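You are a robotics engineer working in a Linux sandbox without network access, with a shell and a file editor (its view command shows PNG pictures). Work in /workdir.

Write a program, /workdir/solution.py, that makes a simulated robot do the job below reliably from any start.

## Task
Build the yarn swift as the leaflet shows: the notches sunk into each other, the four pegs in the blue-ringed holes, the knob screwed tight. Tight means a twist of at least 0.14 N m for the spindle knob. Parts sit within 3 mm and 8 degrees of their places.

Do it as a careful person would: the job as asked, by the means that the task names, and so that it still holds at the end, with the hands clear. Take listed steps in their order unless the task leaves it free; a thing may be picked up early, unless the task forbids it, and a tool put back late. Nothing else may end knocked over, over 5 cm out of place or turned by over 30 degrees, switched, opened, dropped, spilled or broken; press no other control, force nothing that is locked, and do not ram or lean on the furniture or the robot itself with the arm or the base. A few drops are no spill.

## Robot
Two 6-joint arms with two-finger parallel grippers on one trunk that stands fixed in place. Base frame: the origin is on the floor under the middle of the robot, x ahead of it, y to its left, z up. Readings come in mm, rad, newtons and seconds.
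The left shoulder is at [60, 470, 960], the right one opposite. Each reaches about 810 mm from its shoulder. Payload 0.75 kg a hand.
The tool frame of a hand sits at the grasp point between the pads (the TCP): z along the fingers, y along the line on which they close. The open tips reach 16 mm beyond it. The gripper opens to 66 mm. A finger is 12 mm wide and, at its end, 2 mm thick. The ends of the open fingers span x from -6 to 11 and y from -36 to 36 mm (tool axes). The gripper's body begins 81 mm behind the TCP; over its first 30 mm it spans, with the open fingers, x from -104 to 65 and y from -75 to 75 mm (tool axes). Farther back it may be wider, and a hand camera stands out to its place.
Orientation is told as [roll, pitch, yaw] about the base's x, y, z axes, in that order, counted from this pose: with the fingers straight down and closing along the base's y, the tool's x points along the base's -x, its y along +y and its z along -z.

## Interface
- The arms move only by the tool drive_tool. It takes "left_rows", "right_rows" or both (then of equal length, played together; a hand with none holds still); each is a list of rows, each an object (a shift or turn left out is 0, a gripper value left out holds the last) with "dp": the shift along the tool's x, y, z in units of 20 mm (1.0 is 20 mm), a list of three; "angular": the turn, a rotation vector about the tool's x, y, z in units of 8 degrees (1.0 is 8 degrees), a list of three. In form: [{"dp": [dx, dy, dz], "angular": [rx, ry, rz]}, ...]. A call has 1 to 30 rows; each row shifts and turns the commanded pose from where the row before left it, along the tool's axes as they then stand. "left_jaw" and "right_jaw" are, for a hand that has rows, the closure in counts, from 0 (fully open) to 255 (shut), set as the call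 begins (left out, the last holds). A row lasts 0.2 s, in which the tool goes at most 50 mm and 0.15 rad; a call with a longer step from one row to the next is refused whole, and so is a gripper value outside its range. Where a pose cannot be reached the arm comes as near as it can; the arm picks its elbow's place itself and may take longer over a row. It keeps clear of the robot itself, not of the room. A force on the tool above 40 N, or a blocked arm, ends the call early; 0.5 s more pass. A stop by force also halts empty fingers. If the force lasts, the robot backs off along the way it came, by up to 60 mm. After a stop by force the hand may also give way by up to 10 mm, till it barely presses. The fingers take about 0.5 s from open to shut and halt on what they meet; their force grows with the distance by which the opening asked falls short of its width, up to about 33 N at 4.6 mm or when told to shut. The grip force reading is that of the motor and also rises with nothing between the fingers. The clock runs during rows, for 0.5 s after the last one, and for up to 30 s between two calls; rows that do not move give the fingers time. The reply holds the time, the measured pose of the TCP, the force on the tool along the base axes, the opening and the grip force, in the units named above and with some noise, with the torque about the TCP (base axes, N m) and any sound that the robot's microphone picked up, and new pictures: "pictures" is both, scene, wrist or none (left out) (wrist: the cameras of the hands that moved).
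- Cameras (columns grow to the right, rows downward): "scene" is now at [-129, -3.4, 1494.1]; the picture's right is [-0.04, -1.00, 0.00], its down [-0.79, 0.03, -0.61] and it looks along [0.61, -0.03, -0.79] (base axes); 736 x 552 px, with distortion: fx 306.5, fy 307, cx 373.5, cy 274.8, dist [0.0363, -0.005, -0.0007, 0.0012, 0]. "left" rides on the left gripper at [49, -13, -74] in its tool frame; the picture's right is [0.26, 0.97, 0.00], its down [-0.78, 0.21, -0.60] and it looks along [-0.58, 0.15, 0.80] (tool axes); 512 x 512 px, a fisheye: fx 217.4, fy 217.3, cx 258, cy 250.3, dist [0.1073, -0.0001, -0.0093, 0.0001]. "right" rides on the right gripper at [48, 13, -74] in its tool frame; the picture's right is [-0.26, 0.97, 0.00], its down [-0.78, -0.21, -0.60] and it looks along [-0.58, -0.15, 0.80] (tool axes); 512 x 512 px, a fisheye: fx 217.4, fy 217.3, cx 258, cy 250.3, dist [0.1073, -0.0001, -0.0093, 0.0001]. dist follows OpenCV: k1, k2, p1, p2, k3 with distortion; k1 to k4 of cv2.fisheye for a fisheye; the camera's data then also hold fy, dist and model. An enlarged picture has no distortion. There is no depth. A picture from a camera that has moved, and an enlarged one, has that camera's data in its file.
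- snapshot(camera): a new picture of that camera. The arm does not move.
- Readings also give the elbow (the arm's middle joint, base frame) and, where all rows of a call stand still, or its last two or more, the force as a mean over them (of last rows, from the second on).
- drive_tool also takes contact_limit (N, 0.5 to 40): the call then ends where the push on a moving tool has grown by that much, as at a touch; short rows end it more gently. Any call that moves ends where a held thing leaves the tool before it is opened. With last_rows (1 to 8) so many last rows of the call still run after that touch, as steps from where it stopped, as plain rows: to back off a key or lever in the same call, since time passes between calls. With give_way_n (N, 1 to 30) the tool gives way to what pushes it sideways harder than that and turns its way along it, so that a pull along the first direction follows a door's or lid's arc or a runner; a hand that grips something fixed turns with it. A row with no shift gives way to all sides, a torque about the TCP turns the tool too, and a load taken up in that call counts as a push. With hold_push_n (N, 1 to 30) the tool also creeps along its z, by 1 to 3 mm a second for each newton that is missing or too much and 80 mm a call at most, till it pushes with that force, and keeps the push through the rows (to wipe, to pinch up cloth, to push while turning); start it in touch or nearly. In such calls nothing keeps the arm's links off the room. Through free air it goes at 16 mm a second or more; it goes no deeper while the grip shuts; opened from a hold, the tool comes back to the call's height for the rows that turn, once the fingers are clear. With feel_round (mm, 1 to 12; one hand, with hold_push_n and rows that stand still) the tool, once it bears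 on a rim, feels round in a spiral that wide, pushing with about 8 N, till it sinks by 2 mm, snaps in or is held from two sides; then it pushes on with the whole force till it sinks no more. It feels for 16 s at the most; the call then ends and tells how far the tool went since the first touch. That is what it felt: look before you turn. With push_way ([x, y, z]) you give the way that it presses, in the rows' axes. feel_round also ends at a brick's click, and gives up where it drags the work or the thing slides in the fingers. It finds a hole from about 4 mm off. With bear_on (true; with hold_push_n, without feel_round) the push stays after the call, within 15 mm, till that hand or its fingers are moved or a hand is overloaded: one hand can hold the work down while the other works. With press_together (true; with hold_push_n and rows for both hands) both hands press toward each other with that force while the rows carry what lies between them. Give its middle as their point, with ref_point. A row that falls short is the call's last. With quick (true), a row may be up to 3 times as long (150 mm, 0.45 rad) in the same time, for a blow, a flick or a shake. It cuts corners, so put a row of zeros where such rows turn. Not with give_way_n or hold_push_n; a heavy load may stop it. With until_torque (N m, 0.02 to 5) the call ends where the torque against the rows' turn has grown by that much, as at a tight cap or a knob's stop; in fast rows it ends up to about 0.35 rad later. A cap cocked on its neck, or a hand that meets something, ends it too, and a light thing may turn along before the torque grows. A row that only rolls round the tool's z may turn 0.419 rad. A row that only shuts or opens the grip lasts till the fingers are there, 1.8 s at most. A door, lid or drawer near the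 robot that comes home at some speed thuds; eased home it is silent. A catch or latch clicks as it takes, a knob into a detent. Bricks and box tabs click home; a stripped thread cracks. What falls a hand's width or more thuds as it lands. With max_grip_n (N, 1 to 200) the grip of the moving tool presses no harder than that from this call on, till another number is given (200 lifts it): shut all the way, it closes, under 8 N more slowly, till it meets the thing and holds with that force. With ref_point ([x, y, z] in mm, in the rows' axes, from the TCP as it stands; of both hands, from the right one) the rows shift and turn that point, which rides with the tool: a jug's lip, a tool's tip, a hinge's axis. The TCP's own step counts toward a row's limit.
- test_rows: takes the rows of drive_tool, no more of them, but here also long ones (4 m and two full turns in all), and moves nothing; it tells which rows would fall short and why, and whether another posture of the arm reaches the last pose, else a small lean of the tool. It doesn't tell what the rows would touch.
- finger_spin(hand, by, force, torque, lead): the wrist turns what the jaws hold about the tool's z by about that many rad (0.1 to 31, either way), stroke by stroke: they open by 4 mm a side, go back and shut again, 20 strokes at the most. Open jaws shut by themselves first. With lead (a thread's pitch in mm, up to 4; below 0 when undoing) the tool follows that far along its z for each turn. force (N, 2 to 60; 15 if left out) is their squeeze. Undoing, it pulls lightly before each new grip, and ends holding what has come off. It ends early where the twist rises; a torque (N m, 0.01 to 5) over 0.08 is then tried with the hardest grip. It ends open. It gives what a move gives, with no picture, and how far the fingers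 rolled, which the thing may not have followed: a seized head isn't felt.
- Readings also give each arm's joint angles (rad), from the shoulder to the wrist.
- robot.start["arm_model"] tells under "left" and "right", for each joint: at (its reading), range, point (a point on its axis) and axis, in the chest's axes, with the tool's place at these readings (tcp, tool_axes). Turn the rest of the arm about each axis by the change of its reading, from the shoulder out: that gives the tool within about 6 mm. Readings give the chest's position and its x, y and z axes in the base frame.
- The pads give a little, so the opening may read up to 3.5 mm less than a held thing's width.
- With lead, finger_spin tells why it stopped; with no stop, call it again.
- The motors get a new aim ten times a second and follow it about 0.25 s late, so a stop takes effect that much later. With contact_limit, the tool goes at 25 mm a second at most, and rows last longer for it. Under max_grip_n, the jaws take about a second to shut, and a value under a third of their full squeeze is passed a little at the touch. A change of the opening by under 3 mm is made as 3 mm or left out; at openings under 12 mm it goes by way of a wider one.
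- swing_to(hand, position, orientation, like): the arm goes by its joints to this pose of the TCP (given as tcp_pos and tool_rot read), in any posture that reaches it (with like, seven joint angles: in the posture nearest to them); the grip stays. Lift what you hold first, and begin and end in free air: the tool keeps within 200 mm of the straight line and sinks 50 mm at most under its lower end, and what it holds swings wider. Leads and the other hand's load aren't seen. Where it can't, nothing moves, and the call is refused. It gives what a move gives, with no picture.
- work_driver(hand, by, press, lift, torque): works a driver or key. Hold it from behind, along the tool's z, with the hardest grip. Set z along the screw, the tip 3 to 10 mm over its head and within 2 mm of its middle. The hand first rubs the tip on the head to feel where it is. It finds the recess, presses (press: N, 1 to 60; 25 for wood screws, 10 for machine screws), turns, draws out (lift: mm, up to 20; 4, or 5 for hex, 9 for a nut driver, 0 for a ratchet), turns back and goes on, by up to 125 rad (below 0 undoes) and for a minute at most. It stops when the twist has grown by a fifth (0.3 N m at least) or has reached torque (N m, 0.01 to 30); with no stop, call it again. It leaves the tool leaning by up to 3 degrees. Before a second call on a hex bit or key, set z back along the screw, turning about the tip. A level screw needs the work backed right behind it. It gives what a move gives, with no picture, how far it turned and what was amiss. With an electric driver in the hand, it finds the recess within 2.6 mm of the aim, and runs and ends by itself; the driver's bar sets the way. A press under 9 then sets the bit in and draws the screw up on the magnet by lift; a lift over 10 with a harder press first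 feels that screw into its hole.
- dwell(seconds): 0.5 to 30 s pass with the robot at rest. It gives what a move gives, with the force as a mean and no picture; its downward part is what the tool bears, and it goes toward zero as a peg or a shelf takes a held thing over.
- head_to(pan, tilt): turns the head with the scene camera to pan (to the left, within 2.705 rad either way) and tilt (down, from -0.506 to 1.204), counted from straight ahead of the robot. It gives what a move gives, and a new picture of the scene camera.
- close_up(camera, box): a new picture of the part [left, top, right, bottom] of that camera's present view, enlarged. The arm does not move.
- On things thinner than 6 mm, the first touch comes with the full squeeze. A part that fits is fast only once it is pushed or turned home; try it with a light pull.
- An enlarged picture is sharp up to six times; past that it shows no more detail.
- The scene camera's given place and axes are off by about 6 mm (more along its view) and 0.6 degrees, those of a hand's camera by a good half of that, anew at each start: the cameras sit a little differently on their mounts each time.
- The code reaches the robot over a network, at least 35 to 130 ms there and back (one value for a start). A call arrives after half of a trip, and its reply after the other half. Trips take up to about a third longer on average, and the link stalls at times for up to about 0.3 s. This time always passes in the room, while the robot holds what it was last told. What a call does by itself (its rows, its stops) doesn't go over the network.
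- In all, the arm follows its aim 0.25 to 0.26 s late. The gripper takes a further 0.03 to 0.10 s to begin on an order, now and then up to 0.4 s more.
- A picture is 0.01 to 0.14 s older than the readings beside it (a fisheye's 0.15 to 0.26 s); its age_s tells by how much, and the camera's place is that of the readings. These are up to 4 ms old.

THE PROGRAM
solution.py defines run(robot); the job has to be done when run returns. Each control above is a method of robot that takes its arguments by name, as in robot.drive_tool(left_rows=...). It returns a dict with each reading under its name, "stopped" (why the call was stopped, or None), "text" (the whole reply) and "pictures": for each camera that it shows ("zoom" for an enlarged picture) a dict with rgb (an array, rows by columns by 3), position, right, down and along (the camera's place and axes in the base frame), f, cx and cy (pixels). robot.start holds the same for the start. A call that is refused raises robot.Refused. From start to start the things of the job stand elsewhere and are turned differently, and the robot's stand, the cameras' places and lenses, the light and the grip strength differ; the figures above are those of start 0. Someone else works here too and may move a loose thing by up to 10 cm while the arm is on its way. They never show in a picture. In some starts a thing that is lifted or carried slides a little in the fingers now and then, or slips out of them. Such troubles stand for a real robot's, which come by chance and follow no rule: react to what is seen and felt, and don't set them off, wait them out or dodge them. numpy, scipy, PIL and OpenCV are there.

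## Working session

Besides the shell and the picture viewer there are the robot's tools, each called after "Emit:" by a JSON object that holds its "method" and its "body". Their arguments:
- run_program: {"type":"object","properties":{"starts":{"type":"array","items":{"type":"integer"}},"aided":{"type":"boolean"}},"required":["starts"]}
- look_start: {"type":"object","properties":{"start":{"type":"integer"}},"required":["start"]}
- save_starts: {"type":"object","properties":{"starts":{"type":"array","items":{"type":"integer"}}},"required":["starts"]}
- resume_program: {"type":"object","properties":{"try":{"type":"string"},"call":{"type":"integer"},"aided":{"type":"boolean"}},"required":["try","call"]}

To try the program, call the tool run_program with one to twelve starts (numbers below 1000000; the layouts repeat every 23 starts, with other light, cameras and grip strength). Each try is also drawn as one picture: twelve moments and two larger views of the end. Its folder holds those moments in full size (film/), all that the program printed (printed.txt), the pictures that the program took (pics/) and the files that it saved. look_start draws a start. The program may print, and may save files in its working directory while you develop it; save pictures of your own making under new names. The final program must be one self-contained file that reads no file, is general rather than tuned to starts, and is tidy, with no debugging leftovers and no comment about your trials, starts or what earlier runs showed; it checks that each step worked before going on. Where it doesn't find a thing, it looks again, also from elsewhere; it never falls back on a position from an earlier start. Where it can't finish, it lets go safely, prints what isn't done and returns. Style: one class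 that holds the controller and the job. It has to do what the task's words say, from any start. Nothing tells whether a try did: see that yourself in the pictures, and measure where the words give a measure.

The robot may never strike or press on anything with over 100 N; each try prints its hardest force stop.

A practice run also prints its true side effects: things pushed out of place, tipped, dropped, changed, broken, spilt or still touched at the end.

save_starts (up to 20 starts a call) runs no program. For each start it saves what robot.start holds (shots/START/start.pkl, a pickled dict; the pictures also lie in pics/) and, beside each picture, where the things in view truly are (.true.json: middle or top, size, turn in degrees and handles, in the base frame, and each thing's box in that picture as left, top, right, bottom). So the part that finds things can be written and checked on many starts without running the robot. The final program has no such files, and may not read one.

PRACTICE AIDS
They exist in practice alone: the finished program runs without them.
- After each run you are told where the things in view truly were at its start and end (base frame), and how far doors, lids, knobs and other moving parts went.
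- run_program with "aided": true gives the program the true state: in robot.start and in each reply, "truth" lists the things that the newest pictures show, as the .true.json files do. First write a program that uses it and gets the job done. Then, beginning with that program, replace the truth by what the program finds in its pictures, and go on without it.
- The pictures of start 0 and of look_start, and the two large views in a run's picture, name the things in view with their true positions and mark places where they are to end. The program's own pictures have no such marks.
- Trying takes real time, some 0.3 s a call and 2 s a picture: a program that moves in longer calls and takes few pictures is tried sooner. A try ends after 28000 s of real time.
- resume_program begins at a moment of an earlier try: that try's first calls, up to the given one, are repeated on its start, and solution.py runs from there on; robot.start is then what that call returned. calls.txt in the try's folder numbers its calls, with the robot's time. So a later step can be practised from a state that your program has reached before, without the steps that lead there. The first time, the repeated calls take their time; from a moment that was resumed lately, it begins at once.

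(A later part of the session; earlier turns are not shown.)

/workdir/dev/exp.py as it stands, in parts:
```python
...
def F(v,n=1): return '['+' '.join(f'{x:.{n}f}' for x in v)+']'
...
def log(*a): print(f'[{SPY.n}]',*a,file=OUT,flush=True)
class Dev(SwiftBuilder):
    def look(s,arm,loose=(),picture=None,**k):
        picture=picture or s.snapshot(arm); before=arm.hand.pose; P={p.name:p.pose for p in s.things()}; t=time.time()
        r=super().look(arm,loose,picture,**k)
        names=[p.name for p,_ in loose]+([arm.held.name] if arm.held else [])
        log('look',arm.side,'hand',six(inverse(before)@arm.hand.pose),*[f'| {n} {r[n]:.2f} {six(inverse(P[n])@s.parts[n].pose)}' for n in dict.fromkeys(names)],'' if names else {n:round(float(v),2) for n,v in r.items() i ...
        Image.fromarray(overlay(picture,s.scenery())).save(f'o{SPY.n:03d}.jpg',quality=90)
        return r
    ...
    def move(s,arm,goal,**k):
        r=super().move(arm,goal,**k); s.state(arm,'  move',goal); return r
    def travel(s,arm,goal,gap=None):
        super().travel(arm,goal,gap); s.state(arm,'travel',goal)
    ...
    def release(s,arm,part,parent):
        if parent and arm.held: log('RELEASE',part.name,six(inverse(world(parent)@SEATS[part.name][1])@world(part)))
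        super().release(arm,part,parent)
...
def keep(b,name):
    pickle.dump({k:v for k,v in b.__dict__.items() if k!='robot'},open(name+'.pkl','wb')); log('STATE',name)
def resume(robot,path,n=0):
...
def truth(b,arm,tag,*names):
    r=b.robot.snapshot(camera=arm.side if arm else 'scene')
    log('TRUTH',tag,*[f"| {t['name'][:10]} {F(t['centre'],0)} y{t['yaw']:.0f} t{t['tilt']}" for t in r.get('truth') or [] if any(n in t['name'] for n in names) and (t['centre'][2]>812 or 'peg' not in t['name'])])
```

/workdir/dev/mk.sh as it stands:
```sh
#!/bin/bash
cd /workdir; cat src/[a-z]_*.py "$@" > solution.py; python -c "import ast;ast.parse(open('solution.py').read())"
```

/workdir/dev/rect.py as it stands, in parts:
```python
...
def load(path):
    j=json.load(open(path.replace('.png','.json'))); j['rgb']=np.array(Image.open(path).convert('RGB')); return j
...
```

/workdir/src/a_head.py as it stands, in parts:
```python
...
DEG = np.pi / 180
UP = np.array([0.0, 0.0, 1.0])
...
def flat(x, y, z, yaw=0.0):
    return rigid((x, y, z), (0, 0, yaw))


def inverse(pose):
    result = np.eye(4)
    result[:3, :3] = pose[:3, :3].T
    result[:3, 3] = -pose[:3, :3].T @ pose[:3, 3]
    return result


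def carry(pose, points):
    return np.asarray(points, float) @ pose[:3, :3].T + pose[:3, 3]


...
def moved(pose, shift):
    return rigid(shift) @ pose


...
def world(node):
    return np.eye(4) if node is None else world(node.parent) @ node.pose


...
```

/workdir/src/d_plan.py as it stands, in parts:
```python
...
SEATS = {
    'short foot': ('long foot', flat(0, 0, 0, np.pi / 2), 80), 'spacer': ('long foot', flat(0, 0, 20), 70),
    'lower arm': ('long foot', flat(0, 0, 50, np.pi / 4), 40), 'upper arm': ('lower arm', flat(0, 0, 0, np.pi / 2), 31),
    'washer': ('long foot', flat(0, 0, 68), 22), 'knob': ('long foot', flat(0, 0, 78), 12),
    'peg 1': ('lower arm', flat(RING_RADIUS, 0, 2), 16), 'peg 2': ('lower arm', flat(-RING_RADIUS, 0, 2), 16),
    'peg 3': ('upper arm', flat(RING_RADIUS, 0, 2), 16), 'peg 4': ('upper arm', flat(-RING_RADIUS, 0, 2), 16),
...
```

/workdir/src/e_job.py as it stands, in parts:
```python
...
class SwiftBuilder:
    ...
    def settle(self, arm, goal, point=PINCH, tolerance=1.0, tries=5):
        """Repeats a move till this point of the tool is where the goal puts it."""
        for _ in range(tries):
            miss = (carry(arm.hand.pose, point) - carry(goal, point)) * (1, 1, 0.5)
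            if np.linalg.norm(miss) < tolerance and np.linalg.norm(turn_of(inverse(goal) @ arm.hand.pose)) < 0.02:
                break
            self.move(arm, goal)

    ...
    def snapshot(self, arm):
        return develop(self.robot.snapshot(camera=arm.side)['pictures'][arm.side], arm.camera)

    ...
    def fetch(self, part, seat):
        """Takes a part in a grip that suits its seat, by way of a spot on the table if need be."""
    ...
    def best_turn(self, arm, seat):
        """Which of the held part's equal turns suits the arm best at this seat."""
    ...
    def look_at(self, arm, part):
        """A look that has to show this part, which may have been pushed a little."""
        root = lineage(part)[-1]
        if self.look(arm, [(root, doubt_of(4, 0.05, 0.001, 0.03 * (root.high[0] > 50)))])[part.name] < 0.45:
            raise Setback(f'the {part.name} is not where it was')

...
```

```bash
cd /workdir; grep "TRIAL\|!" runs/033*/out.txt | cut -c1-220
```

```text
[292] TRIAL peg 1 0 rel -30.0 [0.5 0.1 21.9] [0.1 0.2 14.6]t0 [0.5 0.9 12.0]t0 [0.2 -0.2 8.3]t0 [-0.1 0.5 6.5]t0 [0.1 0.5 0.7]t0 | peg t 2 F 1.6
[305] TRIAL peg 1 15 rel -16.0 [0.0 -0.3 20.3] [0.0 0.0 15.1]t0 [0.3 0.6 14.7]t0 [0.2 1.0 10.9]t1 [0.5 1.2 8.2]t2 | peg t 1 F 3.0
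[324] TRIAL peg 1 -15 rel -45.0 [0.0 -0.3 21.4] [-0.3 0.1 15.9]t0 [-0.2 -0.3 13.1]t0 [-0.6 -0.5 8.0]t0 [0.5 -0.4 7.1]t0 [0.1 -0.4 1.7]t0 | peg t 2 F 1.0
[339] TRIAL peg 1 30 rel -1.0 [-0.2 0.1 21.5] [-0.9 0.4 15.5]t0 [-0.1 -0.3 12.6]t1 [0.3 0.4 10.1]t0 [0.5 1.1 7.4]t2 | peg t 1 F 1.5
[354] TRIAL peg 1 -30 rel -59.0 [0.4 0.6 20.7] [-0.3 -1.7 12.1]t0 [-0.0 0.5 13.4]t0 [0.2 -1.1 6.7]t0 [0.0 -1.2 4.8]t0 [0.1 -0.7 0.3]t0 | peg t 1 F 1.8
[371] TRIAL peg 1 7.5 rel -23.0 [0.2 0.7 21.2] [-0.5 0.9 14.6]t0 [-0.6 1.3 14.6]t0 [-0.1 1.5 10.0]t0 [-0.3 1.4 6.6]t0 [0.2 0.9 2.1]t0 | peg t 1 F 1.6
[390] TRIAL peg 1 -7.5 rel -37.0 [0.6 -0.3 20.7] [-0.2 -0.5 15.5]t0 [-0.1 -0.5 12.6]t0 [-0.2 -1.9 5.5]t0 [-0.1 -1.5 5.4]t0 [0.4 -0.1 1.2]t0 | peg t 2 F 0.1
[404] TRIAL peg 1 22.5 rel -8.0 [0.3 0.4 20.5] [-0.1 0.1 16.4]t0 [0.1 0.4 12.5]t0 [0.3 0.1 9.5]t1 [0.5 1.0 7.4]t2 | peg t 1 F 2.5
[420] TRIAL peg 1 -22.5 rel -53.0 [-0.0 -0.0 21.1] [0.1 -0.3 15.6]t0 [-0.1 -1.8 11.5]t0 [0.0 0.5 10.3]t0 [0.2 -1.1 3.9]t0 [-0.1 0.8 0.0]t0 | peg t 2 F 1.1
[437] TRIAL peg 1 45 rel 14.0 [-0.3 -0.0 21.5] [-0.9 0.7 15.0]t0 [-0.2 0.3 11.0]t0 [0.2 0.7 9.1]t1 [0.5 1.0 7.1]t2 | peg t 1 F 3.7
[455] TRIAL peg 1 0 rel -31.0 [0.6 -0.0 21.1] [-0.1 0.1 13.8]t0 [0.0 1.3 13.8]t0 [0.3 0.2 7.5]t0 [0.1 0.5 6.9]t0 [0.3 1.0 0.4]t0 | peg t 2 F 1.2
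[472] TRIAL peg 2 0 rel 14.0 [1.2 -0.9 20.1] [1.2 -1.7 13.6]t1 [0.1 -0.5 11.9]t0 [-0.2 -0.0 10.2]t1 [-0.6 0.1 7.6]t2 | peg t 1 F 1.5
[489] TRIAL peg 2 15 rel 30.0 [0.1 0.1 20.7] [0.5 0.4 15.1]t0 [0.1 0.8 12.7]t0 [0.1 0.3 9.3]t0 [0.5 -0.0 5.1]t0 [-0.0 0.1 0.4]t0 | peg t 1 F 1.5
[503] TRIAL peg 2 -15 rel 0.0 [0.5 0.1 21.7] [0.2 -0.1 14.4]t0 [-0.3 -0.3 12.2]t1 [-0.9 0.2 9.7]t1 [-1.4 -0.1 7.2]t3 | peg t 1 F 2.9
[520] TRIAL peg 2 30 rel 45.0 [-0.5 0.0 20.7] [-0.5 0.4 15.6]t0 [-1.0 0.7 13.6]t0 [-0.5 0.0 8.3]t0 [-0.6 0.2 6.9]t0 [-0.6 -0.1 1.7]t0 | peg t 1 F 1.1
[535] TRIAL peg 2 -30 rel -15.0 [0.6 -1.4 21.0] [0.5 -0.9 14.6]t0 [-0.5 0.5 11.8]t0 [-0.6 0.6 8.3]t2 | peg t 1 F 0.6
[550] TRIAL peg 2 7.5 rel 23.0 [0.3 -0.3 20.6] [-0.6 0.6 16.6]t0 [-0.5 0.2 14.3]t0 [-0.8 0.2 10.5]t0 [-1.0 1.1 8.3]t0 [-0.8 0.9 3.3]t0 | peg t 0 F 1.2
[567] TRIAL peg 2 -7.5 rel 8.0 [-0.9 1.5 26.7] [0.1 0.5 14.5]t0 [0.1 0.6 11.9]t0 [-0.4 0.0 9.0]t1 [-0.4 0.1 6.5]t3 | peg t 1 F 2.5
[583] TRIAL peg 2 22.5 rel 37.0 [0.1 -0.3 20.8] [-0.7 0.6 15.2]t0 [0.3 -0.2 12.4]t0 [0.7 -1.0 8.9]t0 [-0.2 0.8 7.6]t0 [0.3 -0.5 1.4]t0 | peg t 1 F 1.4
[597] TRIAL peg 2 -22.5 rel -7.0 [0.2 0.1 21.6] [0.3 -0.7 15.2]t0 [-0.7 -0.3 11.3]t0 [-0.7 -0.3 11.3]t0 [-1.3 0.2 6.0]t3 | peg t 1 F 3.6
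[613] TRIAL peg 2 45 rel 59.0 [-0.4 0.3 20.4] [0.7 -0.1 14.7]t0 [-0.2 0.8 12.3]t0 [-0.3 -1.3 7.6]t0 [-0.3 -1.6 4.2]t0 [0.2 0.1 0.3]t0 | peg t 1 F 0.9
[627] TRIAL peg 2 0 rel 15.0 [0.0 -0.3 21.1] [0.3 -0.6 15.6]t0 [-0.2 0.2 11.9]t0 [-0.4 1.3 11.3]t0 [-0.9 0.0 6.8]t3 | peg t 1 F 3.0
```

```bash
cd /workdir && python - <<'E'
import json,glob
for s in range(23):
    t=json.load(open(glob.glob(f'/workdir/shots/{s}/pics/*scene.true.json')[0]))['things']
    b=[x for x in t if x['name']=='peg block'][0]
    print(s,b['yaw'],[round((x['yaw']-b['yaw']+180)%360-180) for x in t if 'skein' in x['name'] or 'post' in x['name']],end=' | ')
E
cat > dev/x4.py <<'E'
def run(robot):
    b=resume(robot,'023_start24/pegs.pkl',264); P=b.parts
    part=P['post']; foot=P['long foot']
    parent,seat0,entry=SEATS['post']; parent=P[parent]
    arm=b.fetch(part,world(parent)@seat0); keep(b,'held')
    turn0=b.best_turn(arm,world(parent)@seat0)
    for dyaw in (45,-30,22,10,0):
            turn=turn0@flat(0,0,0,dyaw*DEG)
            goal=lambda h: world(parent)@seat0@flat(0,0,h)@turn@inverse(part.pose)
            now=lambda: inverse(world(parent)@seat0)@world(part)
            b.travel(arm,goal(34))
            b.look_at(arm,foot)
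            b.move(arm,goal(23),step=5); b.settle(arm,goal(21),carry(part.pose,(0,0,0)),.7,4)
            est=[F(now()[:3,3])]
            for h in (14,9,4,-1)+((-5,-10,-15,-20) if dyaw==0 else ()):
                b.move(arm,goal(h),step=4,free=False)
                T=b.robot.snapshot(camera='right')['truth']
                a=[t for t in T if 'long' in t['name']][0]; p=[t for t in T if 'post' in t['name']][0]
                est.append(F(now()[:3,3])+f"z{p['centre'][2]-806:.0f}F{SPY.last['right_wrist_force'][2]:.0f}")
                if now()[2,3]>h+4 and dyaw: break
            log('TRIAL',dyaw,'rel',p['yaw']-a['yaw'],*est,'| t',p['tilt'])
            if dyaw: b.move(arm,goal(18),step=4,free=False); b.move(arm,goal(34),step=5,free=False)
    b.move(arm,goal(now()[2,3]),free=False)
    b.release(arm,part,parent); b.move(arm,moved(arm.hand.pose,45*UP)); b.look(arm); truth(b,arm,'end','post','long')
E
dev/mk.sh dev/exp.py dev/x4.py
```

```text
Traceback (most recent call last):
  File "<stdin>", line 4, in <module>
IndexError: list index out of range
```

Emit:
{"method": "resume_program", "body": {"try": "023_start24", "call": 264, "aided": true}}

```text
start 24: the program ran to its end; ended at 621 s after 102 calls; force stops 0; side effects: none; picture: runs/034_start24/film.png
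truly, at the start (base frame, mm): long swift foot middle [437.0, -93.0, 785.0], turned -14.0 degrees; short swift foot middle [452.0, 125.0, 750.0], turned -19.0 degrees; tall spacer middle [605.0, -222.0, 755.0], turned -146.0 degrees; lower swift arm middle [490.0, 446.0, 749.0], turned 125.0 degrees; upper swift arm middle [506.0, 270.0, 749.0], turned 1.0 degrees; nylon washer middle [367.0, -406.0, 745.0], turned 141.0 degrees; skein peg middle [601.0, -315.0, 802.0], turned -96.0 degrees; skein peg middle [597.0, -358.0, 802.0], turned -96.0 degrees; skein peg middle [593.0, -401.0, 802.0], turned -96.0 degrees; skein peg middle [588.0, -444.0, 802.0], turned -96.0 degrees; yarn guide post middle [584.0, -486.0, 810.0], turned -96.0 degrees; spindle knob middle [451.0, -378.0, 751.0], turned 118.0 degrees; peg block middle [593.0, -401.0, 752.0], turned -96.0 degrees
truly, at the end (base frame, mm): long swift foot middle [373.0, -38.0, 785.0], turned -87.0 degrees; short swift foot middle [370.0, 2.0, 750.0], turned -177.0 degrees; tall spacer middle [370.0, 2.0, 775.0], turned -142.0 degrees; lower swift arm middle [370.0, 2.0, 799.0], turned -42.0 degrees; upper swift arm middle [371.0, 2.0, 799.0], turned 48.0 degrees; nylon washer middle [371.0, 2.0, 813.0], turned 50.0 degrees; skein peg middle [601.0, -315.0, 802.0], turned -96.0 degrees; skein peg middle [597.0, -358.0, 802.0], turned -96.0 degrees; skein peg middle [593.0, -401.0, 802.0], turned -96.0 degrees; skein peg middle [589.0, -444.0, 802.0], turned -96.0 degrees; yarn guide post middle [380.0, -180.0, 806.0], turned 93.0 degrees; spindle knob middle [370.0, 2.0, 830.0], turned -54.0 degrees; peg block middle [593.0, -401.0, 752.0], turned -96.0 degrees; swift leaflet middle [783.0, -170.0,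 873.0], turned -101.0 degrees
```

```bash
cd /workdir; grep "TRIAL\|!\|TRUTH\|TAKE" runs/034*/out.txt | cut -c1-320; grep look runs/034*/out.txt | head -6| cut -c1-220
```

```text
[264] TAKE post right at [0 0 50] z [0.41 0.00 -0.91] cpu 0
[291] TRIAL 45 rel 225.0 [-0.2 -0.4 20.7] [-0.2 -0.3 13.0]z12F1 [0.5 0.4 9.2]z9F1 [0.4 0.5 3.8]z3F1 [-0.4 1.1 0.6]z0F8 | t 1
[308] TRIAL -30 rel 149.0 [1.1 -0.4 19.3] [0.0 0.6 15.2]z14F1 [0.1 0.3 8.3]z7F1 [-0.6 1.0 5.4]z5F2 [-0.4 1.8 1.3]z0F3 | t 2
[323] TRIAL 22 rel 202.0 [0.4 0.2 21.1] [-0.3 -0.2 14.8]z14F2 [-0.7 1.0 10.6]z10F2 [0.3 0.5 3.9]z3F0 [-0.1 0.2 1.1]z0F5 | t 1
[338] TRIAL 10 rel 190.0 [0.5 -0.3 20.8] [-0.3 0.3 14.1]z13F1 [0.4 -0.1 8.7]z8F0 [-0.2 0.3 2.7]z2F1 [-0.3 1.0 1.0]z0F7 | t 1
[361] TRIAL 0 rel 181.0 [-0.0 -0.2 21.2] [1.2 -0.9 13.5]z13F2 [0.7 -1.4 8.1]z7F2 [1.4 -1.3 4.0]z3F1 [1.1 -0.8 0.9]z0F5 [1.2 -0.5 0.6]z0F16 [1.0 -0.6 -1.9]z0F16 [-0.3 -0.1 -5.5]z0F16 [-0.2 0.1 -10.7]z0F16 | t 0
[366] TRUTH end | long swift [373 -38 785] y-87 t0 | yarn guide [380 -180 806] y93 t0
[267] look right hand [1.0 0.4 0.6 -0.1 0.1 -0.0] | block 1.00 [-0.4 -0.6 0.0 -0.0 0.0 0.1] 
[271] look right hand [-0.0 0.0 0.0 0.0 0.0 0.0] | block 1.00 [0.1 0.1 0.0 0.0 -0.0 0.1] 
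[275] look right hand [0.0 0.1 0.1 -0.0 -0.0 0.0] | post 0.96 [0.3 0.1 -0.3 0.3 1.6 0.0] 
[278] look right hand [0.3 0.0 0.3 0.1 0.0 -0.1] | long foot 1.00 [0.9 0.5 0.0 0.0 0.0 -0.4] | post 0.92 [0.4 0.1 -0.2 0.1 -0.4 0.0] 
[295] look right hand [0.1 0.1 0.0 -0.0 -0.0 -0.0] | long foot 0.99 [-0.1 -0.6 0.0 0.0 0.0 0.3] | post 0.93 [-0.6 -0.3 0.2 -0.3 0.5 -0.0] 
[312] look right hand [0.0 -0.1 0.0 -0.0 -0.0 -0.0] | long foot 1.00 [-0.3 0.9 0.0 -0.0 0.0 0.2] | post 0.94 [0.6 0.1 0.0 0.1 -0.9 0.0] 
```

```bash
cd /workdir && cp -r src /workdir/dev/src_1300 && python - <<'E'
import json,glob
for s in range(23):
    t=json.load(open(glob.glob(f'/workdir/shots/{s}/pics/*scene.true.json')[0]))['things'] if glob.glob(f'/workdir/shots/{s}/pics/*scene.true.json') else None
    if not t: print(s,'none'); continue
    b=[x for x in t if x['name']=='peg block']
    if b: print(s,[round((x['yaw']-b[0]['yaw']+180)%360-180) for x in t if 'skein' in x['name'] or 'post' in x['name']],end=' | ')
E
cat dev/lay.py; ls shots | tr '\n' ' '; cat dev/t14.py dev/base.py
```

```text
1 [0, 0, 0, 0, 0] | 2 [0, 0, 0, 0, 0] | 3 [0, 0, 0, 0, 0] | 5 [0, 0, 0, 0, 0] | 6 [0, 0, 0, 0, 0] | 7 [0, 0, 0, 0, 0] | 8 [0, 0, 0, 0, 0] | 9 [0, 0, 0, 0, 0] | 10 [0, 0, 0, 0, 0] | 11 [0, 0, 0, 0, 0] | 12 [0, 0, 0, 0, 0] | 13 [0, 0, 0, 0, 0] | 15 [0, 0, 0, 0, 0] | 16 [0, 0, 0, 0, 0] | 17 [0, 0, 0, 0, 0] | 18 [0, 0, 0, 0, 0] | 19 [0, 0, 0, 0, 0] | 21 [0, 0, 0, 0, 0] | import json,glob,numpy as np,cv2,sys
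from PIL import Image
def things(s):
    out={}
    for f in glob.glob(f'/workdir/shots/{s}/pics/*.true.json'):
        for t in json.load(open(f))['things']:
            out[(t['name'],tuple(t['centre']))]=t
    return list(out.values())
if __name__=='__main__':
    ims=[]
    for s in range(23):
        im=np.full((230,420,3),255,'u1'); k=0.26
        P=lambda x,y:(int(210-y*k),int(228-x*k))
        for sh in (470,-470):
            cv2.circle(im,P(60,sh),int(600*k),(200,200,255),1)
        cv2.line(im,P(178,800),P(178,-800),(150,150,150),1)
        for t in things(s):
            x,y,z=t['centre']; a=np.radians(t['yaw']); L,W=t['size'][:2]
            c=np.array([[1,1],[1,-1],[-1,-1],[-1,1]])*[L/2,W/2]@np.array([[np.cos(a),np.sin(a)],[-np.sin(a),np.cos(a)]])+[x,y]
            col={'long':(60,20,0),'shor':(140,90,60),'tall':(140,90,60),'lowe':(220,200,120),'uppe':(230,100,30),'nylo':(170,170,170),'skei':(0,160,0),'yarn':(255,0,0),'spin':(0,0,0)}.get(t['name'][:4],(0,0,255))
            cv2.fillPoly(im,[np.array([P(*p) for p in c])],col)
            if t['name'][:4]=='long': cv2.circle(im,P(x-40*np.cos(a),y-40*np.sin(a)),2,(255,255,0),-1)
        cv2.putText(im,str(s),(4,18),0,0.6,(0,0,0),2); cv2.rectangle(im,(0,0),(419,229),(0,0,0))
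        ims.append(im)
    ims.append(ims[0]*0)
    M=np.vstack([np.hstack(ims[4*i:4*i+4]) for i in range(6)]); Image.fromarray(M).save('/workdir/pics/lay.png')
0 1 10 11 12 13 14 15 16 17 18 19 2 20 21 22 23 24 25 26 27 28 29 3 30 31 32 33 34 35 36 37 38 39 4 5 6 7 8 9 from viz import *
ims=[]
np.set_printoptions(precision=2,linewidth=200)
for n in ('120','130'):
    im=np.array(Image.open(f'../runs/015_start25/pics/{n}_left.png').convert('RGB'))
    ims.append(cv2.resize(im[140:260,40:250],None,fx=5,fy=5,interpolation=cv2.INTER_CUBIC))
    b=im/table_colour(im)
    col=b[160:185,148:153].mean(1)
    print(n); print((col*100).astype(int).T); print(looks_of(col).T[0])
save(ims,1,'../pics/m.png')
import numpy as np, pickle, time
from scipy.spatial.transform import Rotation as Rot
np.set_printoptions(precision=2, suppress=True, linewidth=200)
R0 = np.diag([-1.0, 1.0, -1.0])
def pose(r, h):
    T = np.eye(4)
    T[:3, :3] = Rot.from_euler('xyz', r[h + '_tool_rot']).as_matrix() @ R0
    T[:3, 3] = r[h + '_tcp_pos']
    return T
def make(p, yaw=0, lean=0):
    T = np.eye(4)
    T[:3, :3] = Rot.from_euler('z', yaw, degrees=True).as_matrix() @ Rot.from_euler('y', -lean, degrees=True).as_matrix() @ R0
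    T[:3, 3] = p
    return T
def rows_between(A, B, step=30, ang=0.12, nmin=1):
    d = B[:3, 3] - A[:3, 3]
    w = Rot.from_matrix(A[:3, :3].T @ B[:3, :3]).as_rotvec()
    n = max(nmin, int(np.ceil(max(np.linalg.norm(d) / step, np.linalg.norm(w) / ang))))
    rows = []
    for i in range(n):
        R = A[:3, :3] @ Rot.from_rotvec(w * i / n).as_matrix()
        rows.append({'dp': (R.T @ d / n / 20).tolist(), 'angular': (np.degrees(w / n) / 8).tolist()})
    return rows
def err(A, B):
    return np.r_[A[:3, 3] - B[:3, 3], np.degrees(Rot.from_matrix(A[:3, :3] @ B[:3, :3].T).as_rotvec())]
J = [0, 1, 3, 4, 5, 6]
class Arm:
    def __init__(s, start, h):
        m = start['arm_model'][h]
        s.at = np.array(m['at'])[J]; s.pt = np.array(m['point'])[J] + start['chest position']
        s.ax = np.array(m['axis'])[J]; s.ax /= np.linalg.norm(s.ax, axis=1)[:, None]
        s.T0 = np.eye(4); s.T0[:3, :3] = Rot.from_matrix(np.array(m['tool_axes']).T).as_matrix(); s.T0[:3, 3] = np.array(m['tcp']) + start['chest position']
    def fk(s, q, jac=False):
        T = np.eye(4); A = []; P = []
        Rs = Rot.from_rotvec(s.ax * (q - s.at)[:, None]).as_matrix()
        for R, a, p in zip(Rs, s.ax, s.pt):
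            A.append(T[:3, :3] @ a); P.append(T[:3, :3] @ p + T[:3, 3])
            M = np.eye(4); M[:3, :3] = R; M[:3, 3] = p - R @ p
            T = T @ M
        T = T @ s.T0
        if jac:
            A = np.array(A); return T, np.vstack([np.cross(A, T[:3, 3] - np.array(P)).T, A.T])
        return T
    def ik(s, G, q):
        q = np.array(q, float)
        for i in range(50):
            T, Jm = s.fk(q, True); e = err(G, T); e[3:] = np.radians(e[3:])
            d = np.linalg.solve(Jm, e); q += d * min(1, 0.3 / (abs(d).max() + 1e-12))
            if abs(d).max() < 1e-7: break
        return q
def joints(r, h): return np.array(r[h + '_joint angles'])[J]
def strip(r): return {k: v for k, v in r.items() if k not in ('pictures', 'text')}
```

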